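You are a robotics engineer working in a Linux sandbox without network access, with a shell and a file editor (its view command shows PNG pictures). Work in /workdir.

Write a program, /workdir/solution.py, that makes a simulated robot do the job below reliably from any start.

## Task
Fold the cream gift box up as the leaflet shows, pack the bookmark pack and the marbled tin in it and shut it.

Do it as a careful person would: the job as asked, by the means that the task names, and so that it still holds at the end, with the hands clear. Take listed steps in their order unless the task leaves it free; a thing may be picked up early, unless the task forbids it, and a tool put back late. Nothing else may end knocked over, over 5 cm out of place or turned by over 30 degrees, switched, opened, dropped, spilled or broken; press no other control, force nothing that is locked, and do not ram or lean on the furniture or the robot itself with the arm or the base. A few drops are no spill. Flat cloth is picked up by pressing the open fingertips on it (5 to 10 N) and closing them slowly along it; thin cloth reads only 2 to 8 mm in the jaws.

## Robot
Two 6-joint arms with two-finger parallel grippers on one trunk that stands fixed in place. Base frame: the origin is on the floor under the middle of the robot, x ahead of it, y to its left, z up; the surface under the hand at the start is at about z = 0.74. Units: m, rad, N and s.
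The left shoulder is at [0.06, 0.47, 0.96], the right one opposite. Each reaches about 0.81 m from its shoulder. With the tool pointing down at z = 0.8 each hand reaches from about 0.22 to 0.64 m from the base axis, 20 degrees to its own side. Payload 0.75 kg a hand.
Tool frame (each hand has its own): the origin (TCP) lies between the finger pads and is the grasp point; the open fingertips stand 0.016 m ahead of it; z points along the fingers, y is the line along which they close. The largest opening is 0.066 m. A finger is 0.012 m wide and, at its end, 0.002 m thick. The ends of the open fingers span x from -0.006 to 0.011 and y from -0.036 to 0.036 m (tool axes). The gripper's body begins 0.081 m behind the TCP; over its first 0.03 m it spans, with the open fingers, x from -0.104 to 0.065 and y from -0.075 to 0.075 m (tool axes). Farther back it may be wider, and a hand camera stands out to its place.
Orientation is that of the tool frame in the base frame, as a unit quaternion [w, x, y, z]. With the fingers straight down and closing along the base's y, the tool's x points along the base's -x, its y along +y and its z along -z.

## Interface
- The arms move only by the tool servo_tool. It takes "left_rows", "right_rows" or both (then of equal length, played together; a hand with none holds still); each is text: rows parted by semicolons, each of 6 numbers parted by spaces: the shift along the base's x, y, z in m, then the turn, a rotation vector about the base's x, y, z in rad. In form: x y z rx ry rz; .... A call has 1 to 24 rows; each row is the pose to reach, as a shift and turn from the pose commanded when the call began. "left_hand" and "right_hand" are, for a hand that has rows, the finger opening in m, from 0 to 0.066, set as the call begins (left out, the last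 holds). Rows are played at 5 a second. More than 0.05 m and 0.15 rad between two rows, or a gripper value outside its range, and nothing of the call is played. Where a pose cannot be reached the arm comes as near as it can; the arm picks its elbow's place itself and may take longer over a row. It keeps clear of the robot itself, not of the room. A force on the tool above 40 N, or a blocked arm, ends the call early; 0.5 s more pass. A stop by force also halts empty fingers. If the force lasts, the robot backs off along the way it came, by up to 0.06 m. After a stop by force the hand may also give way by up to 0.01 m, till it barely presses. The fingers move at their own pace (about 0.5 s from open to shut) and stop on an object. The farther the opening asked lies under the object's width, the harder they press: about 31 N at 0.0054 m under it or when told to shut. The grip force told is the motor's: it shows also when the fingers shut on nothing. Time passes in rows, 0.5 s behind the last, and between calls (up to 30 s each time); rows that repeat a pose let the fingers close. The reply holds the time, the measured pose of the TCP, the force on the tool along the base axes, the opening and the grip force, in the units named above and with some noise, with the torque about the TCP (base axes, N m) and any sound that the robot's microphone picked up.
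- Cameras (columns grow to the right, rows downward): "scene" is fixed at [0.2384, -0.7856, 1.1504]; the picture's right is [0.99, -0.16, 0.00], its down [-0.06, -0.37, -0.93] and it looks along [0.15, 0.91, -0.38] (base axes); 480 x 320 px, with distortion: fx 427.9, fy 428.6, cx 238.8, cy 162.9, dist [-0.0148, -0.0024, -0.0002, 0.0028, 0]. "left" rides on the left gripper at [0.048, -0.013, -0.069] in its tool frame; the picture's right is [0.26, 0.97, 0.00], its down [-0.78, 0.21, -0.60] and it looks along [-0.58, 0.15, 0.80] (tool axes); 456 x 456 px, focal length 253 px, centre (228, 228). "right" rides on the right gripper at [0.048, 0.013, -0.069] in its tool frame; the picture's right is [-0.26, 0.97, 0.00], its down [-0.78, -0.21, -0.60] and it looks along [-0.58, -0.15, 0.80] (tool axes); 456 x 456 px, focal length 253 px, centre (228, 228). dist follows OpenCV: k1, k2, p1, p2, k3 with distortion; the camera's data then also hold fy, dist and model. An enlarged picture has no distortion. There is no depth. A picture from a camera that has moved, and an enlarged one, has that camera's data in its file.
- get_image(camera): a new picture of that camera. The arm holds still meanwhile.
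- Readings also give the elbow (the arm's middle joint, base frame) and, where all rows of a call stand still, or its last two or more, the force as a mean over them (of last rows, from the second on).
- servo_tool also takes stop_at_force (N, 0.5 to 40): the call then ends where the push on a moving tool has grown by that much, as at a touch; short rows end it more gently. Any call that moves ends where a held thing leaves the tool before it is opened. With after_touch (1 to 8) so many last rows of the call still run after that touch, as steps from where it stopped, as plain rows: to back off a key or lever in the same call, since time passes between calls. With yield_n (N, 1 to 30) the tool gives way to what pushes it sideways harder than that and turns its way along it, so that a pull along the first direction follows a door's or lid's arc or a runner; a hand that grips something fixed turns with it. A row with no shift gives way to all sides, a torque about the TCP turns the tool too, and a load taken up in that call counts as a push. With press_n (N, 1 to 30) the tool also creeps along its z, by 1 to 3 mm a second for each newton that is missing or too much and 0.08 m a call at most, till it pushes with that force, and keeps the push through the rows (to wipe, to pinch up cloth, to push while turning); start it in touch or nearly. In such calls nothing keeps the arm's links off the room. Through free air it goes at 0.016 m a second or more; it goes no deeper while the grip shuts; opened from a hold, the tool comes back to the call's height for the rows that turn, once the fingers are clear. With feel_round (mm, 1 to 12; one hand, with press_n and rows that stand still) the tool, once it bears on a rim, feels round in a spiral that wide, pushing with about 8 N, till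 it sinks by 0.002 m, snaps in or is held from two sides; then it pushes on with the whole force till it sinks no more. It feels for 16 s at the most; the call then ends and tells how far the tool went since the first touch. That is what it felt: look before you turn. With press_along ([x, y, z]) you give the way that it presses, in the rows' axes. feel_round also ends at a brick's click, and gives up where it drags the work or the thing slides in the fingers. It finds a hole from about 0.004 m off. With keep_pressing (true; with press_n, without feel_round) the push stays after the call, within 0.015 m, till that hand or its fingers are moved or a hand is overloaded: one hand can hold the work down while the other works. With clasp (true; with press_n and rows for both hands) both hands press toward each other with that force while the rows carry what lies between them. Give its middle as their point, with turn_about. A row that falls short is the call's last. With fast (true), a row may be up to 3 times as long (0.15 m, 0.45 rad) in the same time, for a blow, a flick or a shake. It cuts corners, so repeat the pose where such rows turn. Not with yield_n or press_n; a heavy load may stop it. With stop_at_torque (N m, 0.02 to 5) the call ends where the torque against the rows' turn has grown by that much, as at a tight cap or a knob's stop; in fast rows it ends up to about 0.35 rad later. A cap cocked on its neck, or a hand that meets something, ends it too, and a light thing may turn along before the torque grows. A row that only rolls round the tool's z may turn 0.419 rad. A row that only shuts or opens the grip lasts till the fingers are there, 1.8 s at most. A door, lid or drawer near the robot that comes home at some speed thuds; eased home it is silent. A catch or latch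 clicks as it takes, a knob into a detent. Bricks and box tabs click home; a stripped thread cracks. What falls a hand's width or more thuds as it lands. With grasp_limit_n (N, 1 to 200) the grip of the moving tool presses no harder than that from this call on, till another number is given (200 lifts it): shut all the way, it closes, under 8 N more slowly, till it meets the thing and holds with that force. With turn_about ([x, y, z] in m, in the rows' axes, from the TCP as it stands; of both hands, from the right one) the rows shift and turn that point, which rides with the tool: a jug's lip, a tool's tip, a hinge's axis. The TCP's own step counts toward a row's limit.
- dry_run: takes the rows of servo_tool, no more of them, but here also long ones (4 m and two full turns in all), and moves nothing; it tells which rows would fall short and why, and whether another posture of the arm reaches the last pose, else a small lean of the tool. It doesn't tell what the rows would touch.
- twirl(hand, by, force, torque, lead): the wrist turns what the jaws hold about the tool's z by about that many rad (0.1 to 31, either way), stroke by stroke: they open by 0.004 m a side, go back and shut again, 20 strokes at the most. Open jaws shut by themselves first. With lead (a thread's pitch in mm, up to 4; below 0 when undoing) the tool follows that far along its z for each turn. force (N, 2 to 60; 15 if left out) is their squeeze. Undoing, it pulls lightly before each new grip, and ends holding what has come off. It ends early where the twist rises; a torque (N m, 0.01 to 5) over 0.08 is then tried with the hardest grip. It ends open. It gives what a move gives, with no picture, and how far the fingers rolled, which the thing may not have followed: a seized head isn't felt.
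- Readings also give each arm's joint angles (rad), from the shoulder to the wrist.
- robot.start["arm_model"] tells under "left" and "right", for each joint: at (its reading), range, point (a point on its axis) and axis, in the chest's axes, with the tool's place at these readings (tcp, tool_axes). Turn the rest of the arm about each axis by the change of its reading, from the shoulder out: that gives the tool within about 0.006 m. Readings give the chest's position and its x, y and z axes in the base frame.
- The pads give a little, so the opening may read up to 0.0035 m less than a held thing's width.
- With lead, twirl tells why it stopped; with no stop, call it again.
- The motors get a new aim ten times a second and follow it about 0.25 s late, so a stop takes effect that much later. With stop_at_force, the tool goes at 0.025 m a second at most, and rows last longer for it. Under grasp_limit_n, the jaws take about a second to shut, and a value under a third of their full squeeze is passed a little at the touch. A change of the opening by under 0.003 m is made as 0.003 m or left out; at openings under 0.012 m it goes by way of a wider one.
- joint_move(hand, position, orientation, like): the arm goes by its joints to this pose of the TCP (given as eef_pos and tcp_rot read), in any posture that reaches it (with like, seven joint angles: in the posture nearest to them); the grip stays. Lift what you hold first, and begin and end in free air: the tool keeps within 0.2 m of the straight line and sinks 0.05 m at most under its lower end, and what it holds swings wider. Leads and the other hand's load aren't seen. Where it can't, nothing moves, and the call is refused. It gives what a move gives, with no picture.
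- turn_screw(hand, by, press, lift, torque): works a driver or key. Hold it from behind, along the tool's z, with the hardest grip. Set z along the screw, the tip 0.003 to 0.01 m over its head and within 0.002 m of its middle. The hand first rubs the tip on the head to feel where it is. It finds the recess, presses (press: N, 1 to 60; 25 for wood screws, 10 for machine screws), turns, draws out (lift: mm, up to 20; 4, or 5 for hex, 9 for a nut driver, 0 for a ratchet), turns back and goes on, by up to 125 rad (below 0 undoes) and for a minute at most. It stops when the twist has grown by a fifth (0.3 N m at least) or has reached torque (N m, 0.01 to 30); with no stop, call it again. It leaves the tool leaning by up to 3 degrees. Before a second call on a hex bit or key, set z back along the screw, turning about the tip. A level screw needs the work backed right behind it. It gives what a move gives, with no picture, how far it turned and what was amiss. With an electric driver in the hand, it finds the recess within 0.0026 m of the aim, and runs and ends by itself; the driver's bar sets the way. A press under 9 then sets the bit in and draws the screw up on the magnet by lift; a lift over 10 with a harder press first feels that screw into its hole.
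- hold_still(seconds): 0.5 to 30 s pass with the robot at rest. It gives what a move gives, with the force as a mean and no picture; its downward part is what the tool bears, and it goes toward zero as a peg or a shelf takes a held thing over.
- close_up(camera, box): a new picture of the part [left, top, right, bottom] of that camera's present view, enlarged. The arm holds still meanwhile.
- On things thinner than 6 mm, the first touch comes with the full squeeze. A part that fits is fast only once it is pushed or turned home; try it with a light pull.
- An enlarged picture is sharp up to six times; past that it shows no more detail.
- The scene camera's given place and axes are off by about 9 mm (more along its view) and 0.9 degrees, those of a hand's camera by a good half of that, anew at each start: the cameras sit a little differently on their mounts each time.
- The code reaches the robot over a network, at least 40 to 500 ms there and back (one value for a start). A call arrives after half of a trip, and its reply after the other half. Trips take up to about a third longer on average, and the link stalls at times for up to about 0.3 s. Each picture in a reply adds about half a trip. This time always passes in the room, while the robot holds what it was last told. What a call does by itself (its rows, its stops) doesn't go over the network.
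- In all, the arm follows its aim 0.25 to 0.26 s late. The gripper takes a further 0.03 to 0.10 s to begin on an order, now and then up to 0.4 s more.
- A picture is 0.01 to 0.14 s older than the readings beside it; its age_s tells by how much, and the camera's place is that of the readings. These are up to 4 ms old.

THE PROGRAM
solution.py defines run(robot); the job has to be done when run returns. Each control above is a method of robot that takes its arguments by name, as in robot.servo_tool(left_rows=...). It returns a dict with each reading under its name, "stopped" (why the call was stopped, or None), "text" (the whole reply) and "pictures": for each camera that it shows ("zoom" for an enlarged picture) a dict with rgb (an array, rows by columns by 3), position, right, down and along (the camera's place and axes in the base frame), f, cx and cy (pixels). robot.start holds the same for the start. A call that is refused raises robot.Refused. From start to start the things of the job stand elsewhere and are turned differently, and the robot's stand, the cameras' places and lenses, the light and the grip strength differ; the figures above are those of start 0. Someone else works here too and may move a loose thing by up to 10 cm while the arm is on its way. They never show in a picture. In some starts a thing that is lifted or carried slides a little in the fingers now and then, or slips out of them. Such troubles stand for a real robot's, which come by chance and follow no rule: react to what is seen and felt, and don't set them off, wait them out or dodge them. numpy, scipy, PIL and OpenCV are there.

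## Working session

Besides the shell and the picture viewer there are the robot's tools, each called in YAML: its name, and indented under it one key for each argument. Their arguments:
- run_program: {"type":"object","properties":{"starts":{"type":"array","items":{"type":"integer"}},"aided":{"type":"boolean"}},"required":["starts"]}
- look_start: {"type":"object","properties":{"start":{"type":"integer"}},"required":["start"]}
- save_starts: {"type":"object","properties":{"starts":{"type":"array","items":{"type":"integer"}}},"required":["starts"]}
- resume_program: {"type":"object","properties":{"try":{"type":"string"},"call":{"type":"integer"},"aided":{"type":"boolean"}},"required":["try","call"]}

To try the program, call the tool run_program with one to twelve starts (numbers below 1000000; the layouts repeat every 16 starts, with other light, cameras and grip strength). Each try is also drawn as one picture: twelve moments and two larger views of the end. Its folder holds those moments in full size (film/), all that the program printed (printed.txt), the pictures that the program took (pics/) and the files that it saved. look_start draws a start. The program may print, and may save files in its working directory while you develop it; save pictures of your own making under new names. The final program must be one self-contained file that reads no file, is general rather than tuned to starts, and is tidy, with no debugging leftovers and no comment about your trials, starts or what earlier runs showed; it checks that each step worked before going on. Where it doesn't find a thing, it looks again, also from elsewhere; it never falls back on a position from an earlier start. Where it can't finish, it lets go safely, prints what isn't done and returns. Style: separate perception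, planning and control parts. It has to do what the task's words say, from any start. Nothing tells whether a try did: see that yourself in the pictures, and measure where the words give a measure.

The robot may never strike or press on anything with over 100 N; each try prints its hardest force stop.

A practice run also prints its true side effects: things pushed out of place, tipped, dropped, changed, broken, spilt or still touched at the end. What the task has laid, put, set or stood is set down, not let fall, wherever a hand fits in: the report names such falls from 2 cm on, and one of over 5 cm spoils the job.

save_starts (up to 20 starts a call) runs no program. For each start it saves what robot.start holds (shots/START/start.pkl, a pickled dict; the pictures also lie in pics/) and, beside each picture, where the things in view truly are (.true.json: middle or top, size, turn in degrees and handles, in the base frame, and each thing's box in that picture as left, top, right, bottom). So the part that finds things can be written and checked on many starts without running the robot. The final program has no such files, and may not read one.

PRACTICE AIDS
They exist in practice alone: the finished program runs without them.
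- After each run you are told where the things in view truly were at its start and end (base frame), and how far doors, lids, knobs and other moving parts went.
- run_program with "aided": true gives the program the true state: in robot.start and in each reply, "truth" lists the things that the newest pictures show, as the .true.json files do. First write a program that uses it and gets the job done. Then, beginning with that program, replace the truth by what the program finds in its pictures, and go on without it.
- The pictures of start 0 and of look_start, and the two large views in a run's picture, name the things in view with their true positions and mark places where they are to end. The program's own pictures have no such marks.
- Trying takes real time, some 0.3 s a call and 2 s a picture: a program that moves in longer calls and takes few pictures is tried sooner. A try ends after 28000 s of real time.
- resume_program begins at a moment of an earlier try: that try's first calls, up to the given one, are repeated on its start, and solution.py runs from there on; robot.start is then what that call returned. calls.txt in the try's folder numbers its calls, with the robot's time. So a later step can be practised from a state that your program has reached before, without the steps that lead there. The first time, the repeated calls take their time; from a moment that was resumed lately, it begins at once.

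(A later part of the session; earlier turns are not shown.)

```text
truly, at the start (base frame, m): cream gift box middle [0.452, 0.147, 0.741], turned -165.0 degrees; bookmark pack middle [0.258, -0.233, 0.749], turned -144.0 degrees; cream gift box inside top [0.453, 0.146, 0.743], turned -165.0 degrees; marbled tin middle [0.582, -0.269, 0.75], turned -146.0 degrees; cream gift box right side middle [0.341, 0.117, 0.741], turned to 0.0 degrees (shut 90.0, open 0.0); cream gift box right back ear middle [0.365, 0.03, 0.741], turned to 0.0 degrees (shut 90.0, open 0.0); cream gift box right front ear middle [0.317, 0.206, 0.741], turned to -0.0 degrees (shut 90.0, open 0.0); cream gift box right lid wing middle [0.399, -0.052, 0.741], turned to 0.0 degrees (shut 90.0, open 0.0); cream gift box back wall middle [0.476, 0.06, 0.741], turned to -0.0 degrees (shut 90.0, open 0.0); cream gift box front wall middle [0.428, 0.234, 0.741], turned to -0.0 degrees (shut 90.0, open 0.0); cream gift box lid middle [0.499, -0.022, 0.741], turned to -0.0 degrees (shut 90.0, open 0.0); cream gift box wall top middle [0.421, 0.26, 0.741], turned to -0.0 degrees (shut 90.0, open 0.0); cream gift box inner wall middle [0.414, 0.286, 0.741], turned to 0.0 degrees (shut 90.0, open 0.0); cream gift box lid flap middle [0.52, -0.099, 0.741], turned to 0.0 degrees (shut 90.0, open 0.0); cream gift box left side middle [0.563, 0.178, 0.741], turned to 0.0 degrees (shut 90.0, open 0.0); cream gift box left back ear middle [0.587, 0.091, 0.741], turned to 0.0 degrees (shut 90.0, open 0.0)
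truly, at the end (base frame, m): cream gift box middle [0.383, -0.007, 0.741], turned -3.0 degrees; bookmark pack middle [0.35, -0.004, 0.752], turned -3.0 degrees; cream gift box inside top [0.383, -0.005, 0.743], turned -3.0 degrees; cream gift box wall top middle [0.379, -0.07, 0.789], turned to 88.5 degrees (shut 90.0, open 0.0); cream gift box front wall middle [0.379, -0.074, 0.765], turned to 89.4 degrees (shut 90.0, open 0.0); cream gift box inner wall middle [0.38, -0.067, 0.766], turned to 90.6 degrees (shut 90.0, open 0.0); cream gift box left back ear middle [0.321, 0.06, 0.765], turned to 89.4 degrees (shut 90.0, open 0.0); cream gift box lid flap middle [0.38, -0.062, 0.766], turned to 85.7 degrees (shut 90.0, open 0.0); cream gift box back wall middle [0.386, 0.061, 0.765], turned to 87.4 degrees (shut 90.0, open 0.0); cream gift box right front ear middle [0.442, -0.074, 0.765], turned to 89.6 degrees (shut 90.0, open 0.0); cream gift box right back ear middle [0.451, 0.053, 0.765], turned to 89.4 degrees (shut 90.0, open 0.0); cream gift box lid middle [0.383, 0.0, 0.787], turned to 93.9 degrees (shut 90.0, open 0.0); cream gift box left lid wing middle [0.296, 0.002, 0.769], turned to 89.3 degrees (shut 90.0, open 0.0); cream gift box left side middle [0.291, -0.002, 0.765], turned to 89.4 degrees (shut 90.0, open 0.0); cream gift box right lid wing middle [0.468, -0.007, 0.77], turned to 96.3 degrees (shut 90.0, open 0.0); cream gift box right side middle [0.474, -0.012, 0.765], turned to 89.5 degrees (shut 90.0, open 0.0)
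truly, parts that move: cream gift box right side turns from 90 (shut) to 0 (open) degrees: 0 at the start, 0 to 146.7 on the way, 89.5 at the end; cream gift box right back ear turns from 90 (shut) to 0 (open) degrees: 0 at the start, -27.9 to 158.5 on the way, 89.4 at the end; cream gift box right front ear turns from 90 (shut) to 0 (open) degrees: -0 at the start, -27.9 to 147.8 on the way, 89.6 at the end; cream gift box right lid wing turns from 90 (shut) to 0 (open) degrees: 0 at the start, 0 to 166.6 on the way, 96.3 at the end; cream gift box back wall turns from 90 (shut) to 0 (open) degrees: -0 at the start, -6.8 to 90.6 on the way, 87.4 at the end; cream gift box front wall turns from 90 (shut) to 0 (open) degrees: -0 at the start, -0.2 to 91.2 on the way, 89.4 at the end; cream gift box lid turns from 90 (shut) to 0 (open) degrees: -0 at the start, -0.3 to 93.9 on the way, 93.9 at the end; cream gift box wall top turns from 90 (shut) to 0 (open) degrees: -0 at the start, -0.3 to 98.3 on the way, 88.5 at the end
0 things @0-47 t79 [ 456.1  146.8 -164.9] 
1 room @47-56 t98 [ 456.1  146.8 -164.9] 
2 ready @56-132 t232 [395.3 124.6   0.4] 
3 up @132-214 t367 [390.9 129.5  -0.6] ns=83 nbe=-7 fs=86 ffe=-11 fbe=-11
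4 wall @214-225 t385 [388.8 137.6  -1.4] ri=8 ns=83 nfe=-7 nbe=-7 fs=86 ffe=-11 fbe=-11
5 in @225-256 t452 [387.4 141.1  -1.2] ri=8 ns=84 nbe=90 fs=86 ffe=-11 fbe=89
6 in @256-298 t533 [389.9   9.6  -0.7] ri=8 ns=84 nfe=83 nbe=90 fs=86 ffe=81 fbe=88
7 wall @298-347 t634 [390.4  11.9  -0.8] fr=90 ri=80 in=99 ns=89 nfe=90 nbe=87 fs=90 ffe=90 fbe=88
8 up @347-438 t792 [383.7  -5.5  -2.9] fr=90 ri=80 in=99 fl=52 ns=89 nfe=90 nbe=87 nw=94 fbe=88 fw=98
9 wall @438-454 t824 [386.3  -6.3  -2.8] fr=90 ri=80 in=99 fl=51 ns=89 nfe=90 nbe=89 nw=89 fs=90 ffe=90 fbe=89
10 pack @454-476 t856 [386.5  -5.6  -3. ] fr=90 ri=80 in=99 ba=36 fl=51 ns=89 nfe=90 nbe=89 nw=89 ffe=90 fbe=89
11 tin @476-498 t891 [386.1  -6.   -3. ] fr=90 ri=80 in=99 ba=36 fl=51 nfe=90 nw=89 fs=90 ffe=90 fbe=89 fw=98
12 box @498-529 t944 [384.9  -6.6  -3.3] fr=89 ri=88 in=91 ba=87 li=94 fl=86 ns=89 nfe=90 nbe=89 nw=89 ffe=90 fw=96

start 68: the program ran to its end; ended at 944 s after 492 calls; force stops 0; side effects: none; picture: runs/073_start68/film.png
truly, at the start (base frame, m): cream gift box middle [0.434, 0.026, 0.741], turned -26.0 degrees; bookmark pack middle [0.569, -0.234, 0.749], turned 89.0 degrees; cream gift box inside top [0.435, 0.028, 0.743], turned -26.0 degrees; marbled tin middle [0.412, -0.239, 0.75], turned -14.0 degrees; cream gift box left front ear middle [0.29, -0.006, 0.741], turned to -0.0 degrees (shut 90.0, open 0.0); cream gift box left side middle [0.331, 0.077, 0.741], turned to 0.0 degrees (shut 90.0, open 0.0); cream gift box right front ear middle [0.497, -0.107, 0.741], turned to -0.0 degrees (shut 90.0, open 0.0); cream gift box left back ear middle [0.37, 0.157, 0.741], turned to 0.0 degrees (shut 90.0, open 0.0); cream gift box front wall middle [0.395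, -0.055, 0.741], turned to -0.0 degrees (shut 90.0, open 0.0); cream gift box inner wall middle [0.371, -0.103, 0.741], turned to 0.0 degrees (shut 90.0, open 0.0); cream gift box wall top middle [0.383, -0.079, 0.741], turned to -0.0 degrees (shut 90.0, open 0.0); cream gift box back wall middle [0.474, 0.108, 0.741], turned to -0.0 degrees (shut 90.0, open 0.0); cream gift box left lid wing middle [0.418, 0.232, 0.741], turned to 0.0 degrees (shut 90.0, open 0.0); cream gift box right side middle [0.538, -0.024, 0.741], turned to 0.0 degrees (shut 90.0, open 0.0); cream gift box lid middle [0.511, 0.184, 0.741], turned to -0.0 degrees (shut 90.0, open 0.0); cream gift box right back ear middle [0.577, 0.057, 0.741], turned to 0.0 degrees (shut 90.0, open 0.0)
truly, at the end (base frame, m): cream gift box middle [0.377, -0.013, 0.741], turned -6.0 degrees; bookmark pack middle [0.345, -0.009, 0.752], turned 174.0 degrees; cream gift box inside top [0.377, -0.011, 0.743], turned -6.0 degrees; marbled tin middle [0.411, -0.013, 0.753], turned 9.0 degrees; cream gift box wall top middle [0.37, -0.076, 0.789], turned to 83.6 degrees (shut 90.0, open 0.0); cream gift box front wall middle [0.37, -0.079, 0.765], turned to 89.4 degrees (shut 90.0, open 0.0); cream gift box inner wall middle [0.371, -0.072, 0.766], turned to 95.4 degrees (shut 90.0, open 0.0); cream gift box lid flap middle [0.371, -0.068, 0.771], turned to 87.4 degrees (shut 90.0, open 0.0); cream gift box left front ear middle [0.308, -0.069, 0.765], turned to 89.6 degrees (shut 90.0, open 0.0); cream gift box right front ear middle [0.433, -0.083, 0.765], turned to 89.6 degrees (shut 90.0, open 0.0); cream gift box left back ear middle [0.319, 0.057, 0.765], turned to 89.4 degrees (shut 90.0, open 0.0);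 cream gift box back wall middle [0.384, 0.054, 0.765], turned to 87.3 degrees (shut 90.0, open 0.0); cream gift box lid middle [0.378, -0.006, 0.789], turned to 92.1 degrees (shut 90.0, open 0.0); cream gift box right back ear middle [0.449, 0.043, 0.765], turned to 89.4 degrees (shut 90.0, open 0.0); cream gift box left lid wing middle [0.291, 0.001, 0.772], turned to 89.7 degrees (shut 90.0, open 0.0); cream gift box left side middle [0.286, -0.003, 0.765], turned to 89.1 degrees (shut 90.0, open 0.0)
truly, parts that move: cream gift box left front ear turns from 90 (shut) to 0 (open) degrees: -0 at the start, -27.9 to 152 on the way, 89.6 at the end; cream gift box left side turns from 90 (shut) to 0 (open) degrees: 0 at the start, 0 to 146.6 on the way, 89.1 at the end; cream gift box right front ear turns from 90 (shut) to 0 (open) degrees: -0 at the start, -20.1 to 150.6 on the way, 89.6 at the end; cream gift box left back ear turns from 90 (shut) to 0 (open) degrees: 0 at the start, -27.9 to 163.8 on the way, 89.4 at the end; cream gift box front wall turns from 90 (shut) to 0 (open) degrees: -0 at the start, -0.2 to 90.6 on the way, 89.4 at the end; cream gift box inner wall turns from 90 (shut) to 0 (open) degrees: 0 at the start, -1.3 to 109.9 on the way, 95.4 at the end; cream gift box wall top turns from 90 (shut) to 0 (open) degrees: -0 at the start, -0.1 to 98.5 on the way, 83.6 at the end; cream gift box back wall turns from 90 (shut) to 0 (open) degrees: -0 at the start, -3.5 to 90.6 on the way, 87.3 at the end
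0 things @0-47 t84 [435.2  22.  -26.8] 
1 room @47-47 t84 [435.2  22.  -26.8] 
2 ready @47-93 t173 [390.5 132.1  -3.9] 
3 up @93-179 t324 [395.2 133.1  -4.1] ns=85 nfe=-12 nbe=-12 fs=84 ffe=-7 fbe=-7
4 wall @179-192 t346 [393.3 133.5  -4.2] ri=8 ns=85 nfe=-12 nbe=-12 fs=84 ffe=-7 fbe=-7
5 in @192-223 t418 [392.3 136.3  -4.3] ri=8 ns=84 nfe=-12 nbe=92 fs=84 ffe=-7 fbe=90
6 in @223-266 t506 [390.6   2.1  -4. ] ri=8 ns=85 nfe=79 nbe=92 fs=84 ffe=85 fbe=89
7 wall @266-308 t595 [389.9   3.1  -4.3] fr=90 ri=79 in=100 ns=89 nfe=90 nbe=91 fs=89 ffe=90 fbe=89
8 up @308-399 t770 [376.5 -16.3  -6.4] fr=90 ri=79 in=100 fl=51 nfe=90 nbe=91 nw=93 fs=89 fbe=89 fw=100
9 wall @399-415 t804 [376.9 -18.5  -6. ] fr=90 ri=79 in=100 fl=50 ns=89 nfe=90 nbe=91 nw=90 fs=89 ffe=90 fbe=89
10 pack @415-439 t845 [378.3 -17.5  -6. ] fr=90 ri=79 in=100 ba=37 fl=50 ns=89 nfe=90 nbe=91 nw=90 ffe=90 fbe=89
11 tin @439-459 t877 [378.9 -16.9  -6. ] fr=90 ri=79 in=100 fl=50 nfe=90 nbe=91 nw=90 fs=89 ffe=90 fbe=89 fw=100
12 box @459-490 t935 [377.4 -14.7  -6.7] fr=89 ri=84 in=95 ba=87 li=92 fl=87 ns=89 nfe=90 nbe=89 nw=90 ffe=90 fw=99

start 70: the program ran to its end; ended at 798 s after 500 calls; force stops 0; side effects: none; picture: runs/073_start70/film.png
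truly, at the start (base frame, m): cream gift box middle [0.478, 0.05, 0.741], turned -28.0 degrees; bookmark pack middle [0.583, -0.241, 0.749], turned 134.0 degrees; cream gift box inside top [0.479, 0.051, 0.743], turned -28.0 degrees; marbled tin middle [0.423, -0.223, 0.75], turned -40.0 degrees; cream gift box left side middle [0.376, 0.104, 0.741], turned to 0.0 degrees (shut 90.0, open 0.0); cream gift box left front ear middle [0.333, 0.022, 0.742], turned to 0.0 degrees (shut 90.0, open 0.0); cream gift box left back ear middle [0.419, 0.183, 0.741], turned to 0.0 degrees (shut 90.0, open 0.0); cream gift box front wall middle [0.435, -0.03, 0.742], turned to 0.0 degrees (shut 90.0, open 0.0); cream gift box wall top middle [0.423, -0.054, 0.742], turned to -0.0 degrees (shut 90.0, open 0.0); cream gift box inner wall middle [0.41, -0.077, 0.742], turned to -0.0 degrees (shut 90.0, open 0.0); cream gift box back wall middle [0.52, 0.129, 0.741], turned to 0.0 degrees (shut 90.0, open 0.0); cream gift box left lid wing middle [0.47, 0.256, 0.741], turned to 0.0 degrees (shut 90.0, open 0.0); cream gift box right front ear middle [0.536, -0.086, 0.741], turned to -0.0 degrees (shut 90.0, open 0.0); cream gift box right side middle [0.58, -0.005, 0.741], turned to -0.0 degrees (shut 90.0, open 0.0); cream gift box lid middle [0.56, 0.204, 0.741], turned to 0.0 degrees (shut 90.0, open 0.0); cream gift box right back ear middle [0.622, 0.075, 0.741], turned to 0.0 degrees (shut 90.0, open 0.0)
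truly, at the end (base frame, m): cream gift box middle [0.367, -0.016, 0.741], turned -6.0 degrees; bookmark pack middle [0.335, -0.014, 0.752], turned 175.0 degrees; cream gift box inside top [0.367, -0.014, 0.743], turned -6.0 degrees; marbled tin middle [0.4, -0.016, 0.753], turned -31.0 degrees; cream gift box wall top middle [0.36, -0.079, 0.789], turned to 81.1 degrees (shut 90.0, open 0.0); cream gift box front wall middle [0.36, -0.083, 0.765], turned to 89.5 degrees (shut 90.0, open 0.0); cream gift box inner wall middle [0.361, -0.075, 0.766], turned to 97.9 degrees (shut 90.0, open 0.0); cream gift box lid flap middle [0.361, -0.071, 0.764], turned to 84.8 degrees (shut 90.0, open 0.0); cream gift box right front ear middle [0.423, -0.085, 0.765], turned to 89.6 degrees (shut 90.0, open 0.0); cream gift box left back ear middle [0.308, 0.053, 0.765], turned to 89.7 degrees (shut 90.0, open 0.0); cream gift box back wall middle [0.373, 0.051, 0.765], turned to 87.5 degrees (shut 90.0, open 0.0); cream gift box lid middle [0.367, -0.009, 0.786], turned to 94.9 degrees (shut 90.0, open 0.0); cream gift box right back ear middle [0.438, 0.041, 0.765], turned to 89.7 degrees (shut 90.0, open 0.0); cream gift box left side middle [0.275, -0.007, 0.765], turned to 89.6 degrees (shut 90.0, open 0.0); cream gift box left lid wing middle [0.28, -0.003, 0.768], turned to 88.6 degrees (shut 90.0, open 0.0); cream gift box right side middle [0.458, -0.025, 0.765], turned to 89.6 degrees (shut 90.0, open 0.0)
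truly, parts that move: cream gift box left side turns from 90 (shut) to 0 (open) degrees: 0 at the start, 0 to 141.9 on the way, 89.6 at the end; cream gift box left front ear turns from 90 (shut) to 0 (open) degrees: 0 at the start, -16.3 to 153 on the way, 89.6 at the end; cream gift box left back ear turns from 90 (shut) to 0 (open) degrees: 0 at the start, -16.3 to 163.9 on the way, 89.7 at the end; cream gift box front wall turns from 90 (shut) to 0 (open) degrees: 0 at the start, -4.2 to 90.9 on the way, 89.5 at the end; cream gift box wall top turns from 90 (shut) to 0 (open) degrees: -0 at the start, -0.2 to 98.2 on the way, 81.1 at the end; cream gift box inner wall turns from 90 (shut) to 0 (open) degrees: -0 at the start, -1.4 to 109 on the way, 97.9 at the end; cream gift box back wall turns from 90 (shut) to 0 (open) degrees: 0 at the start, -9.2 to 90.5 on the way, 87.5 at the end; cream gift box left lid wing turns from 90 (shut) to 0 (open) degrees: 0 at the start, 0 to 163.2 on the way, 88.6 at the end
0 things @0-48 t74 [483.2  48.4 -28.4] 
1 room @48-48 t74 [483.2  48.4 -28.4] 
2 ready @48-106 t163 [390.1 128.8  -2.8] 
3 up @106-190 t284 [388.9 136.9  -3.7] ns=82 nfe=-4 nbe=-5 fs=84 ffe=-8 fbe=-8
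4 wall @190-201 t299 [388.1 139.5  -4. ] ri=7 ns=82 nfe=-4 nbe=-5 fs=84 ffe=-8 fbe=-8
5 in @201-233 t360 [386.2 145.   -3.6] ri=7 ns=83 nbe=91 fs=84 ffe=-7 fbe=89
6 in @233-275 t434 [385.   -6.5  -4.2] ri=7 ns=83 nfe=84 nbe=91 fs=84 ffe=83 fbe=88
7 wall @275-314 t504 [385.8  -4.7  -4.7] fr=90 ri=80 in=99 ns=89 nfe=90 nbe=86 fs=89 ffe=90 fbe=88
8 up @314-397 t638 [368.4 -18.2  -6.1] fr=90 ri=80 in=99 fl=48 nfe=90 nbe=86 nw=95 ffe=90 fbe=88 fw=93
9 wall @397-413 t666 [371.1 -17.8  -5.7] fr=90 ri=80 in=99 fl=47 ns=89 nfe=90 nbe=89 nw=89 fs=89 ffe=90 fbe=89
10 pack @413-437 t700 [370.4 -16.3  -5.7] fr=90 ri=80 in=99 ba=37 fl=47 ns=89 nfe=90 nbe=89 nw=89 ffe=90 fbe=89
11 tin @437-459 t727 [370.4 -16.2  -5.6] fr=90 ri=80 in=99 fl=47 nfe=90 nbe=89 nw=89 fs=89 ffe=90 fbe=89 fw=93
12 box @459-498 t789 [370.8 -15.5  -5.7] fr=90 ri=81 in=98 ba=88 li=95 fl=85 ns=90 nfe=90 nw=89 fs=90 ffe=90 fw=91

start 71: the program ran to its end; ended at 911 s after 563 calls; force stops 0; side effects: none; picture: runs/073_start71/film.png
truly, at the start (base frame, m): cream gift box middle [0.532, 0.281, 0.741], turned -23.0 degrees; bookmark pack middle [0.537, -0.024, 0.749], turned -117.0 degrees; cream gift box left back ear middle [0.462, 0.409, 0.741], turned to 0.0 degrees (shut 90.0, open 0.0); cream gift box left side middle [0.426, 0.327, 0.741], turned to 0.0 degrees (shut 90.0, open 0.0); cream gift box left lid wing middle [0.507, 0.486, 0.741], turned to 0.0 degrees (shut 90.0, open 0.0); cream gift box back wall middle [0.568, 0.364, 0.741], turned to -0.0 degrees (shut 90.0, open 0.0); cream gift box left front ear middle [0.39, 0.242, 0.741], turned to -0.0 degrees (shut 90.0, open 0.0); cream gift box lid middle [0.601, 0.442, 0.741], turned to -0.0 degrees (shut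 90.0, open 0.0); cream gift box front wall middle [0.496, 0.198, 0.741], turned to -0.0 degrees (shut 90.0, open 0.0); cream gift box wall top middle [0.486, 0.174, 0.741], turned to -0.0 degrees (shut 90.0, open 0.0); cream gift box inner wall middle [0.475, 0.149, 0.741], turned to -0.0 degrees (shut 90.0, open 0.0); cream gift box lid flap middle [0.633, 0.516, 0.741], turned to 0.0 degrees (shut 90.0, open 0.0); cream gift box right back ear middle [0.673, 0.318, 0.741], turned to 0.0 degrees (shut 90.0, open 0.0); cream gift box right side middle [0.638, 0.236, 0.741], turned to 0.0 degrees (shut 90.0, open 0.0); cream gift box right lid wing middle [0.698, 0.403, 0.741], turned to 0.0 degrees (shut 90.0, open 0.0); cream gift box right front ear middle [0.601, 0.151, 0.741], turned to -0.0 degrees (shut 90.0, open 0.0)
truly, at the end (base frame, m): cream gift box middle [0.394, -0.012, 0.741], turned -10.0 degrees; bookmark pack middle [0.36, -0.008, 0.752], turned -9.0 degrees; cream gift box inside top [0.394, -0.011, 0.743], turned -10.0 degrees; cream gift box wall top middle [0.383, -0.075, 0.789], turned to 85.8 degrees (shut 90.0, open 0.0); cream gift box front wall middle [0.382, -0.078, 0.765], turned to 89.4 degrees (shut 90.0, open 0.0); cream gift box left back ear middle [0.34, 0.061, 0.765], turned to 89.4 degrees (shut 90.0, open 0.0); cream gift box lid flap middle [0.384, -0.067, 0.771], turned to 87.6 degrees (shut 90.0, open 0.0); cream gift box inner wall middle [0.384, -0.071, 0.766], turned to 93.3 degrees (shut 90.0, open 0.0); cream gift box left front ear middle [0.321, -0.064, 0.766], turned to 89.6 degrees (shut 90.0, open 0.0); cream gift box right front ear middle [0.445, -0.085, 0.765], turned to 89.6 degrees (shut 90.0, open 0.0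); cream gift box back wall middle [0.405, 0.055, 0.765], turned to 87.2 degrees (shut 90.0, open 0.0); cream gift box lid middle [0.395, -0.005, 0.79], turned to 91.8 degrees (shut 90.0, open 0.0); cream gift box left lid wing middle [0.308, 0.006, 0.772], turned to 89.1 degrees (shut 90.0, open 0.0); cream gift box right back ear middle [0.469, 0.04, 0.765], turned to 89.4 degrees (shut 90.0, open 0.0); cream gift box left side middle [0.303, 0.003, 0.765], turned to 89.1 degrees (shut 90.0, open 0.0); cream gift box right lid wing middle [0.479, -0.022, 0.772], turned to 92.6 degrees (shut 90.0, open 0.0)
truly, parts that move: cream gift box left back ear turns from 90 (shut) to 0 (open) degrees: 0 at the start, -20.7 to 163.5 on the way, 89.4 at the end; cream gift box left side turns from 90 (shut) to 0 (open) degrees: 0 at the start, 0 to 144.2 on the way, 89.1 at the end; cream gift box left lid wing turns from 90 (shut) to 0 (open) degrees: 0 at the start, 0 to 161.7 on the way, 89.1 at the end; cream gift box back wall turns from 90 (shut) to 0 (open) degrees: -0 at the start, -9.2 to 90.5 on the way, 87.2 at the end; cream gift box left front ear turns from 90 (shut) to 0 (open) degrees: -0 at the start, -20.7 to 157 on the way, 89.6 at the end; cream gift box lid turns from 90 (shut) to 0 (open) degrees: -0 at the start, -0.4 to 91.8 on the way, 91.8 at the end; cream gift box front wall turns from 90 (shut) to 0 (open) degrees: -0 at the start, -0.9 to 91.1 on the way, 89.4 at the end; cream gift box wall top turns from 90 (shut) to 0 (open) degrees: -0 at the start, -0.1 to 97.7 on the way, 85.8 at the end
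0 things @0-47 t70 [522.8 283.6 -22.8] 
1 room @47-78 t121 [522.8 283.6 -22.8] 
2 ready @78-130 t201 [401.1 121.   -7.5] 
3 up @130-241 t362 [384.  135.6  -8.7] ns=81 nfe=-8 nbe=-9 fs=86 ffe=-12 fbe=-12
4 wall @241-252 t378 [381.5 138.2  -8.7] ri=8 ns=81 nfe=-8 nbe=-9 fs=86 ffe=-12 fbe=-12
5 in @252-298 t467 [382.3 142.3  -8.5] ri=8 ns=68 nfe=-8 nbe=94 fs=84 ffe=-12 fbe=88
6 in @298-346 t549 [388.4   5.8  -8. ] ri=8 ns=82 nfe=85 nbe=93 fs=86 ffe=79 fbe=88
7 wall @346-387 t624 [388.4   9.7  -7.3] fr=90 ri=80 in=99 ns=89 nfe=90 nbe=88 fs=89 ffe=90 fbe=88
8 up @387-470 t761 [379.5 -14.   -9.3] fr=90 ri=80 in=99 fl=49 nbe=88 nw=94 fs=89 ffe=90 fbe=87 fw=94
9 wall @470-486 t790 [383.4 -14.7  -8.8] fr=90 ri=80 in=99 fl=48 ns=89 nfe=90 nbe=89 nw=89 fs=89 ffe=90 fbe=88
10 pack @486-508 t823 [386.  -11.8  -8.9] fr=90 ri=80 in=99 ba=36 fl=48 ns=89 nfe=90 nbe=89 nw=89 fs=89 ffe=90 fbe=88
11 tin @508-530 t852 [386.8 -11.7  -8.7] fr=90 ri=80 in=99 ba=36 fl=48 ns=89 nfe=90 nbe=89 nw=89 fs=89 ffe=90 fbe=88
12 box @530-561 t903 [388.   -7.9  -9.1] fr=89 ri=86 in=93 ba=87 li=92 fl=88 ns=89 nfe=90 nbe=89 nw=89 fs=89 ffe=90 fw=93

start 72: the program ran to its end; ended at 878 s after 506 calls; force stops 0; side effects: none; picture: runs/073_start72/film.png
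truly, at the start (base frame, m): cream gift box middle [0.39, -0.01, 0.741], turned -25.0 degrees; bookmark pack middle [0.311, -0.255, 0.749], turned 165.0 degrees; cream gift box inside top [0.391, -0.008, 0.743], turned -25.0 degrees; marbled tin middle [0.498, -0.228, 0.75], turned -101.0 degrees; cream gift box left side middle [0.286, 0.039, 0.741], turned to 0.0 degrees (shut 90.0, open 0.0); cream gift box left front ear middle [0.247, -0.045, 0.741], turned to -0.0 degrees (shut 90.0, open 0.0); cream gift box left back ear middle [0.324, 0.12, 0.741], turned to 0.0 degrees (shut 90.0, open 0.0); cream gift box front wall middle [0.352, -0.092, 0.741], turned to -0.0 degrees (shut 90.0, open 0.0); cream gift box back wall middle [0.428, 0.072, 0.741], turned to -0.0 degrees (shut 90.0, open 0.0); cream gift box wall top middle [0.34, -0.116, 0.741], turned to -0.0 degrees (shut 90.0, open 0.0); cream gift box inner wall middle [0.329, -0.14, 0.741], turned to 0.0 degrees (shut 90.0, open 0.0); cream gift box right front ear middle [0.455, -0.142, 0.741], turned to -0.0 degrees (shut 90.0, open 0.0); cream gift box left lid wing middle [0.371, 0.196, 0.741], turned to 0.0 degrees (shut 90.0, open 0.0); cream gift box lid middle [0.464, 0.149, 0.741], turned to -0.0 degrees (shut 90.0, open 0.0); cream gift box right side middle [0.494, -0.058, 0.741], turned to 0.0 degrees (shut 90.0, open 0.0); cream gift box right back ear middle [0.532, 0.023, 0.741], turned to 0.0 degrees (shut 90.0, open 0.0)
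truly, at the end (base frame, m): cream gift box middle [0.396, -0.032, 0.741], turned -5.0 degrees; bookmark pack middle [0.364, -0.029, 0.752], turned 175.0 degrees; cream gift box inside top [0.396, -0.03, 0.743], turned -5.0 degrees; marbled tin middle [0.429, -0.036, 0.753], turned -81.0 degrees; cream gift box wall top middle [0.39, -0.095, 0.789], turned to 86.9 degrees (shut 90.0, open 0.0); cream gift box front wall middle [0.389, -0.098, 0.765], turned to 89.4 degrees (shut 90.0, open 0.0); cream gift box inner wall middle [0.39, -0.091, 0.766], turned to 92.2 degrees (shut 90.0, open 0.0); cream gift box lid flap middle [0.391, -0.087, 0.769], turned to 86.9 degrees (shut 90.0, open 0.0); cream gift box right front ear middle [0.452, -0.101, 0.765], turned to 89.6 degrees (shut 90.0, open 0.0); cream gift box left back ear middle [0.336, 0.037, 0.765], turned to 89.4 degrees (shut 90.0, open 0.0); cream gift box back wall middle [0.402, 0.036, 0.765], turned to 87.3 degrees (shut 90.0, open 0.0); cream gift box lid middle [0.396, -0.025, 0.789], turned to 92.7 degrees (shut 90.0, open 0.0); cream gift box left lid wing middle [0.309, -0.019, 0.771], turned to 88.2 degrees (shut 90.0, open 0.0); cream gift box left side middle [0.304, -0.023, 0.765], turned to 89.2 degrees (shut 90.0, open 0.0); cream gift box right back ear middle [0.466, 0.026, 0.765], turned to 89.4 degrees (shut 90.0, open 0.0); cream gift box right lid wing middle [0.482, -0.035, 0.771], turned to 92.8 degrees (shut 90.0, open 0.0)
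truly, parts that move: cream gift box left side turns from 90 (shut) to 0 (open) degrees: 0 at the start, 0 to 144.4 on the way, 89.2 at the end; cream gift box left front ear turns from 90 (shut) to 0 (open) degrees: -0 at the start, -23.2 to 153.9 on the way, 89.6 at the end; cream gift box left back ear turns from 90 (shut) to 0 (open) degrees: 0 at the start, -23.1 to 161.4 on the way, 89.4 at the end; cream gift box front wall turns from 90 (shut) to 0 (open) degrees: -0 at the start, -0.9 to 90.6 on the way, 89.4 at the end; cream gift box back wall turns from 90 (shut) to 0 (open) degrees: -0 at the start, -3.7 to 90.6 on the way, 87.3 at the end; cream gift box wall top turns from 90 (shut) to 0 (open) degrees: -0 at the start, -0.2 to 97.9 on the way, 86.9 at the end; cream gift box inner wall turns from 90 (shut) to 0 (open) degrees: 0 at the start, -1.2 to 109.1 on the way, 92.2 at the end; cream gift box right front ear turns from 90 (shut) to 0 (open) degrees: -0 at the start, -12.5 to 149.6 on the way, 89.6 at the end
0 things @0-48 t77 [392.4  -5.2 -24.6] 
1 room @48-48 t77 [392.4  -5.2 -24.6] 
2 ready @48-85 t147 [393.9 127.7  -1.8] 
3 up @85-180 t293 [374.5 149.6  -5.1] ns=84 nfe=-7 nbe=-7 fs=81
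4 wall @180-191 t311 [372.5 153.7  -5.3] ri=7 ns=84 nfe=-7 nbe=-7 fs=81
5 in @191-223 t378 [369.2 155.6  -4.6] ri=7 ns=84 nbe=90 fs=81 fbe=90
6 in @223-265 t456 [387.1   3.1  -3.2] ri=7 ns=85 nfe=85 nbe=90 fs=82 ffe=83 fbe=89
7 wall @265-310 t545 [386.3   2.6  -3.2] fr=90 ri=80 in=99 ns=89 nfe=90 nbe=90 fs=89 ffe=90 fbe=89
8 up @310-412 t722 [398.6 -28.9  -4.4] fr=90 ri=80 in=99 fl=54 ns=89 nfe=90 nbe=90 nw=96 fbe=89 fw=94
9 wall @412-428 t752 [398.5 -27.9  -3.9] fr=90 ri=80 in=99 fl=52 ns=89 nfe=90 nbe=90 nw=88 fs=89 ffe=90 fbe=89
10 pack @428-450 t784 [399.1 -26.5  -3.8] fr=90 ri=80 in=99 ba=40 fl=52 ns=89 nfe=90 nbe=90 nw=88 fbe=89 fw=94
11 tin @450-473 t815 [399.1 -25.4  -4.1] fr=90 ri=80 in=99 ba=40 fl=52 ns=89 nfe=90 nbe=90 nw=88 ffe=90 fw=94
12 box @473-504 t869 [396.3 -26.8  -4.6] fr=89 ri=87 in=92 li=93 fl=87 ns=89 nfe=90 nbe=89 nw=88 fs=89 ffe=90 fw=93

start 74: the program ran to its end; ended at 983 s after 605 calls; force stops 0; side effects: none; picture: runs/073_start74/film.png
truly, at the start (base frame, m): cream gift box middle [0.504, 0.131, 0.741], turned 164.0 degrees; bookmark pack middle [0.597, -0.312, 0.749], turned -127.0 degrees; cream gift box inside top [0.504, 0.129, 0.743], turned 164.0 degrees; marbled tin middle [0.619, -0.211, 0.75], turned 50.0 degrees; cream gift box right back ear middle [0.369, 0.077, 0.741], turned to 0.0 degrees (shut 90.0, open 0.0); cream gift box right side middle [0.394, 0.163, 0.741], turned to 0.0 degrees (shut 90.0, open 0.0); cream gift box right lid wing middle [0.354, -0.011, 0.741], turned to 0.0 degrees (shut 90.0, open 0.0); cream gift box back wall middle [0.479, 0.044, 0.741], turned to -0.0 degrees (shut 90.0, open 0.0); cream gift box right front ear middle [0.42, 0.252, 0.741], turned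 to -0.0 degrees (shut 90.0, open 0.0); cream gift box lid middle [0.456, -0.037, 0.741], turned to -0.0 degrees (shut 90.0, open 0.0); cream gift box front wall middle [0.53, 0.218, 0.741], turned to -0.0 degrees (shut 90.0, open 0.0); cream gift box lid flap middle [0.433, -0.115, 0.741], turned to 0.0 degrees (shut 90.0, open 0.0); cream gift box wall top middle [0.537, 0.243, 0.741], turned to -0.0 degrees (shut 90.0, open 0.0); cream gift box inner wall middle [0.544, 0.269, 0.741], turned to 0.0 degrees (shut 90.0, open 0.0); cream gift box left back ear middle [0.59, 0.013, 0.741], turned to 0.0 degrees (shut 90.0, open 0.0); cream gift box left side middle [0.615, 0.099, 0.741], turned to 0.0 degrees (shut 90.0, open 0.0)
truly, at the end (base frame, m): cream gift box middle [0.435, -0.038, 0.741], turned 5.0 degrees; bookmark pack middle [0.4, -0.042, 0.752], turned -175.0 degrees; cream gift box inside top [0.435, -0.037, 0.743], turned 5.0 degrees; marbled tin middle [0.465, -0.033, 0.753], turned 83.0 degrees; cream gift box left front ear middle [0.378, -0.107, 0.765], turned to 89.6 degrees (shut 90.0, open 0.0); cream gift box wall top middle [0.44, -0.102, 0.789], turned to 87.5 degrees (shut 90.0, open 0.0); cream gift box front wall middle [0.441, -0.105, 0.765], turned to 89.4 degrees (shut 90.0, open 0.0); cream gift box inner wall middle [0.44, -0.098, 0.766], turned to 91.6 degrees (shut 90.0, open 0.0); cream gift box lid flap middle [0.44, -0.094, 0.77], turned to 87.0 degrees (shut 90.0, open 0.0); cream gift box left lid wing middle [0.348, -0.042, 0.771], turned to 88.5 degrees (shut 90.0, open 0.0); cream gift box left side middle [0.344, -0.046, 0.765], turned to 89.2 degrees (shut 90.0, open 0.0); cream gift box lid middle [0.435, -0.031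, 0.789], turned to 92.6 degrees (shut 90.0, open 0.0); cream gift box left back ear middle [0.365, 0.019, 0.765], turned to 89.4 degrees (shut 90.0, open 0.0); cream gift box back wall middle [0.429, 0.029, 0.765], turned to 87.3 degrees (shut 90.0, open 0.0); cream gift box right back ear middle [0.495, 0.03, 0.765], turned to 89.4 degrees (shut 90.0, open 0.0); cream gift box right lid wing middle [0.52, -0.027, 0.771], turned to 94.6 degrees (shut 90.0, open 0.0)
truly, parts that move: cream gift box right back ear turns from 90 (shut) to 0 (open) degrees: 0 at the start, -15.8 to 159 on the way, 89.4 at the end; cream gift box right side turns from 90 (shut) to 0 (open) degrees: 0 at the start, 0 to 143.5 on the way, 89.2 at the end; cream gift box right lid wing turns from 90 (shut) to 0 (open) degrees: 0 at the start, 0 to 163.7 on the way, 94.6 at the end; cream gift box back wall turns from 90 (shut) to 0 (open) degrees: -0 at the start, -1.8 to 90.6 on the way, 87.3 at the end; cream gift box right front ear turns from 90 (shut) to 0 (open) degrees: -0 at the start, -15.2 to 149.2 on the way, 89.6 at the end; cream gift box lid turns from 90 (shut) to 0 (open) degrees: -0 at the start, -0.2 to 92.6 on the way, 92.6 at the end; cream gift box front wall turns from 90 (shut) to 0 (open) degrees: -0 at the start, -0.2 to 91.1 on the way, 89.4 at the end; cream gift box lid flap turns from 90 (shut) to 0 (open) degrees: 0 at the start, 0 to 112.3 on the way, 87 at the end
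0 things @0-47 t73 [496.6 131.3 163.7] 
1 room @47-47 t73 [496.6 131.3 163.7] 
2 ready @47-139 t226 [435.4 156.4   2.3] 
3 up @139-259 t396 [421.8 161.4   2.7] ns=84 nfe=-11 nbe=-11 fs=84 ffe=-2 fbe=-2
4 wall @259-270 t411 [419.  163.8   2.7] ri=7 ns=84 nfe=-11 nbe=-11 fs=84 ffe=-2 fbe=-2
5 in @270-312 t489 [428.8  47.2   2.4] ri=7 ns=85 nbe=91 fs=84 fbe=88
6 in @312-364 t575 [424.4 -29.8   2.7] ri=7 ns=86 nfe=83 nbe=91 fs=82 ffe=83 fbe=88
7 wall @364-417 t676 [421.9 -30.3   2.8] fr=90 ri=80 in=99 ns=89 nfe=90 nbe=89 fs=89 ffe=90 fbe=88
8 up @417-511 t826 [423.7 -40.4   4.3] fr=90 ri=80 in=99 fl=55 ns=89 nfe=90 nbe=89 nw=96 fbe=88 fw=96
9 wall @511-527 t855 [427.1 -38.5   4.4] fr=90 ri=80 in=99 li=5 fl=55 ns=89 nfe=90 nbe=89 nw=88 fs=89 ffe=90 fbe=88
10 pack @527-549 t887 [426.7 -38.8   4.6] fr=90 ri=80 in=99 ba=31 li=5 fl=55 ns=89 nfe=90 nbe=89 nw=88 ffe=90 fbe=88
11 tin @549-569 t914 [427.1 -38.4   4.5] fr=90 ri=80 in=99 fl=55 ns=89 nfe=90 nbe=89 nw=88 fs=89 ffe=90 fbe=88 fw=96
12 box @569-603 t974 [426.9 -35.4   4.7] fr=89 ri=88 in=92 ba=87 li=93 fl=87 ns=89 nfe=90 nw=88 fs=89 ffe=90 fw=95

start 76: the program ran to its end; ended at 1003 s after 504 calls; force stops 0; side effects: none; picture: runs/073_start76/film.png
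truly, at the start (base frame, m): cream gift box middle [0.387, 0.029, 0.741], turned 2.0 degrees; bookmark pack middle [0.295, -0.261, 0.749], turned -161.0 degrees; cream gift box inside top [0.387, 0.031, 0.743], turned 2.0 degrees; marbled tin middle [0.39, -0.251, 0.75], turned 44.0 degrees; cream gift box left side middle [0.272, 0.026, 0.741], turned to 0.0 degrees (shut 90.0, open 0.0); cream gift box inner wall middle [0.391, -0.115, 0.741], turned to 0.0 degrees (shut 90.0, open 0.0); cream gift box left back ear middle [0.269, 0.115, 0.741], turned to 0.0 degrees (shut 90.0, open 0.0); cream gift box left front ear middle [0.274, -0.067, 0.741], turned to -0.0 degrees (shut 90.0, open 0.0); cream gift box wall top middle [0.39, -0.088, 0.741], turned to -0.0 degrees (shut 90.0, open 0.0); cream gift box back wall middle [0.384, 0.119, 0.741], turned to -0.0 degrees (shut 90.0, open 0.0); cream gift box front wall middle [0.389, -0.061, 0.741], turned to -0.0 degrees (shut 90.0, open 0.0); cream gift box left lid wing middle [0.277, 0.204, 0.741], turned to 0.0 degrees (shut 90.0, open 0.0); cream gift box lid middle [0.382, 0.204, 0.741], turned to -0.0 degrees (shut 90.0, open 0.0); cream gift box right side middle [0.502, 0.032, 0.741], turned to 0.0 degrees (shut 90.0, open 0.0); cream gift box right front ear middle [0.504, -0.06, 0.741], turned to -0.0 degrees (shut 90.0, open 0.0); cream gift box right back ear middle [0.499, 0.122, 0.741], turned to 0.0 degrees (shut 90.0, open 0.0)
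truly, at the end (base frame, m): cream gift box middle [0.385, -0.037, 0.741], turned 1.0 degrees; bookmark pack middle [0.351, -0.037, 0.752], turned -179.0 degrees; cream gift box inside top [0.385, -0.036, 0.743], turned 1.0 degrees; cream gift box wall top middle [0.386, -0.101, 0.789], turned to 86.8 degrees (shut 90.0, open 0.0); cream gift box left front ear middle [0.324, -0.102, 0.765], turned to 89.6 degrees (shut 90.0, open 0.0); cream gift box front wall middle [0.386, -0.104, 0.765], turned to 89.4 degrees (shut 90.0, open 0.0); cream gift box inner wall middle [0.386, -0.097, 0.766], turned to 92.3 degrees (shut 90.0, open 0.0); cream gift box lid flap middle [0.386, -0.093, 0.764], turned to 84.6 degrees (shut 90.0, open 0.0); cream gift box right front ear middle [0.448, -0.1, 0.765], turned to 89.6 degrees (shut 90.0, open 0.0); cream gift box lid middle [0.385, -0.03, 0.786], turned to 95.1 degrees (shut 90.0, open 0.0); cream gift box left side middle [0.293, -0.039, 0.765], turned to 89.6 degrees (shut 90.0, open 0.0); cream gift box left lid wing middle [0.298, -0.034, 0.768], turned to 89.3 degrees (shut 90.0, open 0.0); cream gift box back wall middle [0.384, 0.03, 0.765], turned to 87.5 degrees (shut 90.0, open 0.0); cream gift box left back ear middle [0.319, 0.025, 0.765], turned to 89.7 degrees (shut 90.0, open 0.0); cream gift box right back ear middle [0.449, 0.027, 0.765], turned to 89.7 degrees (shut 90.0, open 0.0); cream gift box right lid wing middle [0.471, -0.031, 0.768], turned to 93.5 degrees (shut 90.0, open 0.0)
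truly, parts that move: cream gift box left side turns from 90 (shut) to 0 (open) degrees: 0 at the start, 0 to 144.5 on the way, 89.6 at the end; cream gift box inner wall turns from 90 (shut) to 0 (open) degrees: 0 at the start, -1.4 to 109.1 on the way, 92.3 at the end; cream gift box left back ear turns from 90 (shut) to 0 (open) degrees: 0 at the start, -23.4 to 163 on the way, 89.7 at the end; cream gift box left front ear turns from 90 (shut) to 0 (open) degrees: -0 at the start, -23.5 to 152 on the way, 89.6 at the end; cream gift box wall top turns from 90 (shut) to 0 (open) degrees: -0 at the start, -0.1 to 98 on the way, 86.8 at the end; cream gift box back wall turns from 90 (shut) to 0 (open) degrees: -0 at the start, -10.7 to 90.6 on the way, 87.5 at the end; cream gift box front wall turns from 90 (shut) to 0 (open) degrees: -0 at the start, -0.2 to 90.6 on the way, 89.4 at the end; cream gift box left lid wing turns from 90 (shut) to 0 (open) degrees: 0 at the start, 0 to 161.8 on the way, 89.3 at the end
0 things @0-47 t87 [386.6  30.    1.9] 
1 room @47-47 t87 [386.6  30.    1.9] 
2 ready @47-81 t162 [391.5 115.7   2.6] 
3 up @81-166 t320 [399.2 116.7   3. ] ns=84 nfe=-8 nbe=-8 fs=86 ffe=-7 fbe=-7
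4 wall @166-194 t369 [390.3 140.9   2.9] ri=9 ns=84 nfe=-8 nbe=-8 fs=85 ffe=-7 fbe=-7
5 in @194-226 t442 [388.7 142.1   3.3] ri=9 ns=83 nbe=92 fs=84 ffe=-7 fbe=89
6 in @226-279 t548 [383.1 -13.9   2.8] ri=9 ns=84 nfe=85 nbe=91 fs=86 ffe=84 fbe=89
7 wall @279-320 t638 [382.6 -10.6   2.7] fr=90 ri=79 in=100 ns=89 nfe=90 nbe=90 fs=89 ffe=90 fbe=88
8 up @320-405 t809 [382.  -37.5   1.8] fr=90 ri=79 in=100 fl=52 nfe=90 nbe=90 nw=95 ffe=90 fbe=88 fw=95
9 wall @405-421 t843 [384.9 -38.    2. ] fr=90 ri=79 in=100 fl=51 ns=89 nfe=90 nbe=90 nw=89 fs=89 ffe=90 fbe=89
10 pack @421-443 t881 [385.4 -37.3   2.2] fr=90 ri=79 in=100 ba=37 fl=51 ns=89 nfe=90 nbe=90 nw=89 fbe=89 fw=95
11 tin @443-463 t914 [384.8 -36.3   2.3] fr=90 ri=79 in=100 ba=37 fl=51 nfe=90 nw=89 fs=89 ffe=90 fbe=89 fw=95
12 box @463-502 t993 [385.3 -34.3   1.4] fr=89 ri=87 in=92 ba=88 li=95 fl=85 ns=90 nfe=90 nw=89 fs=90 ffe=90 fw=94

start 77: the program ran to its end; ended at 929 s after 543 calls; force stops 0; side effects: none; picture: runs/073_start77/film.png
truly, at the start (base frame, m): cream gift box middle [0.53, 0.281, 0.741], turned -38.0 degrees; bookmark pack middle [0.529, -0.024, 0.749], turned 117.0 degrees; cream gift box inside top [0.531, 0.282, 0.743], turned -38.0 degrees; marbled tin middle [0.366, 0.04, 0.75], turned -156.0 degrees; cream gift box left side middle [0.439, 0.352, 0.741], turned to 0.0 degrees (shut 90.0, open 0.0); cream gift box left back ear middle [0.494, 0.422, 0.741], turned to 0.0 degrees (shut 90.0, open 0.0); cream gift box left front ear middle [0.382, 0.279, 0.741], turned to -0.0 degrees (shut 90.0, open 0.0); cream gift box left lid wing middle [0.557, 0.485, 0.741], turned to 0.0 degrees (shut 90.0, open 0.0); cream gift box back wall middle [0.585, 0.352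, 0.741], turned to -0.0 degrees (shut 90.0, open 0.0); cream gift box front wall middle [0.474, 0.21, 0.741], turned to -0.0 degrees (shut 90.0, open 0.0); cream gift box lid middle [0.638, 0.419, 0.741], turned to -0.0 degrees (shut 90.0, open 0.0); cream gift box wall top middle [0.457, 0.188, 0.741], turned to -0.0 degrees (shut 90.0, open 0.0); cream gift box inner wall middle [0.441, 0.168, 0.741], turned to 0.0 degrees (shut 90.0, open 0.0); cream gift box lid flap middle [0.687, 0.482, 0.741], turned to 0.0 degrees (shut 90.0, open 0.0); cream gift box right side middle [0.62, 0.21, 0.741], turned to 0.0 degrees (shut 90.0, open 0.0); cream gift box right back ear middle [0.675, 0.28, 0.741], turned to 0.0 degrees (shut 90.0, open 0.0)
truly, at the end (base frame, m): cream gift box middle [0.404, -0.029, 0.741], turned -2.0 degrees; bookmark pack middle [0.37, -0.025, 0.752], turned 177.0 degrees; cream gift box inside top [0.405, -0.027, 0.743], turned -2.0 degrees; cream gift box wall top middle [0.402, -0.092, 0.789], turned to 84.1 degrees (shut 90.0, open 0.0); cream gift box front wall middle [0.402, -0.096, 0.765], turned to 89.4 degrees (shut 90.0, open 0.0); cream gift box inner wall middle [0.402, -0.089, 0.766], turned to 95.0 degrees (shut 90.0, open 0.0); cream gift box lid flap middle [0.402, -0.084, 0.768], turned to 86.4 degrees (shut 90.0, open 0.0); cream gift box right front ear middle [0.464, -0.095, 0.765], turned to 89.6 degrees (shut 90.0, open 0.0); cream gift box left back ear middle [0.342, 0.037, 0.765], turned to 89.5 degrees (shut 90.0, open 0.0); cream gift box lid middle [0.405, -0.022, 0.788], turned to 93.2 degrees (shut 90.0, open 0.0); cream gift box back wall middle [0.407, 0.039, 0.765], turned to 87.3 degrees (shut 90.0, open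 0.0); cream gift box left lid wing middle [0.317, -0.021, 0.77], turned to 88.8 degrees (shut 90.0, open 0.0); cream gift box left side middle [0.313, -0.025, 0.765], turned to 89.3 degrees (shut 90.0, open 0.0); cream gift box right back ear middle [0.472, 0.032, 0.765], turned to 89.5 degrees (shut 90.0, open 0.0); cream gift box right lid wing middle [0.491, -0.028, 0.77], turned to 91.4 degrees (shut 90.0, open 0.0); cream gift box right side middle [0.496, -0.033, 0.765], turned to 89.2 degrees (shut 90.0, open 0.0)
truly, parts that move: cream gift box left side turns from 90 (shut) to 0 (open) degrees: 0 at the start, -0.1 to 146.1 on the way, 89.3 at the end; cream gift box left back ear turns from 90 (shut) to 0 (open) degrees: 0 at the start, -27.8 to 162.2 on the way, 89.5 at the end; cream gift box left front ear turns from 90 (shut) to 0 (open) degrees: -0 at the start, -27.8 to 154.1 on the way, 89.6 at the end; cream gift box left lid wing turns from 90 (shut) to 0 (open) degrees: 0 at the start, 0 to 162.4 on the way, 88.8 at the end; cream gift box back wall turns from 90 (shut) to 0 (open) degrees: -0 at the start, -2.5 to 90.5 on the way, 87.3 at the end; cream gift box front wall turns from 90 (shut) to 0 (open) degrees: -0 at the start, -0.3 to 90.8 on the way, 89.4 at the end; cream gift box lid turns from 90 (shut) to 0 (open) degrees: -0 at the start, -0.2 to 93.2 on the way, 93.2 at the end; cream gift box wall top turns from 90 (shut) to 0 (open) degrees: -0 at the start, -0.1 to 98.1 on the way, 84.1 at the end
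0 things @0-47 t75 [525.8 277.8 -38.2] 
1 room @47-69 t115 [525.8 277.8 -38.2] 
2 ready @69-128 t210 [385.  131.7  -3.6] 
3 up @128-211 t340 [383.7 131.2  -2.4] ns=84 nfe=-10 nbe=-10 fs=84 ffe=-7 fbe=-7
4 wall @211-222 t357 [381.1 136.1  -2.6] ri=6 ns=84 nfe=-10 nbe=-10 fs=84 ffe=-7 fbe=-7
5 in @222-255 t424 [379.6 139.9  -2.2] ri=6 ns=83 nbe=91 fs=84 ffe=-7 fbe=88
6 in @255-298 t502 [388.4  -6.   -2.2] ri=7 ns=86 nfe=82 nbe=90 fs=84 ffe=83 fbe=88
7 wall @298-353 t614 [387.1  -6.3  -2.6] fr=90 ri=79 in=100 ns=89 nfe=90 nbe=90 fs=89 ffe=90 fbe=88
8 up @353-452 t779 [397.8 -32.4  -2.4] fr=90 ri=79 in=100 fl=49 ns=89 nfe=90 nbe=90 nw=96 fbe=88 fw=93
9 wall @452-468 t809 [399.  -32.1  -2. ] fr=90 ri=79 in=100 fl=48 ns=89 nfe=90 nbe=90 nw=89 fs=89 ffe=90 fbe=88
10 pack @468-490 t841 [399.8 -31.3  -2.1] fr=90 ri=79 in=100 ba=39 fl=48 ns=89 nfe=90 nbe=90 nw=89 fbe=88 fw=93
11 tin @490-510 t870 [400.7 -31.8  -2. ] fr=90 ri=79 in=100 ba=39 fl=48 nfe=90 nw=89 fs=89 ffe=90 fbe=88 fw=93
12 box @510-541 t920 [400.4 -29.5  -2.6] fr=89 ri=84 in=95 li=93 fl=86 ns=89 nfe=90 nbe=90 nw=89 fs=89 ffe=90 fw=91

start 78: the program ran to its end; ended at 818 s after 483 calls; force stops 0; side effects: none; picture: runs/073_start78/film.png
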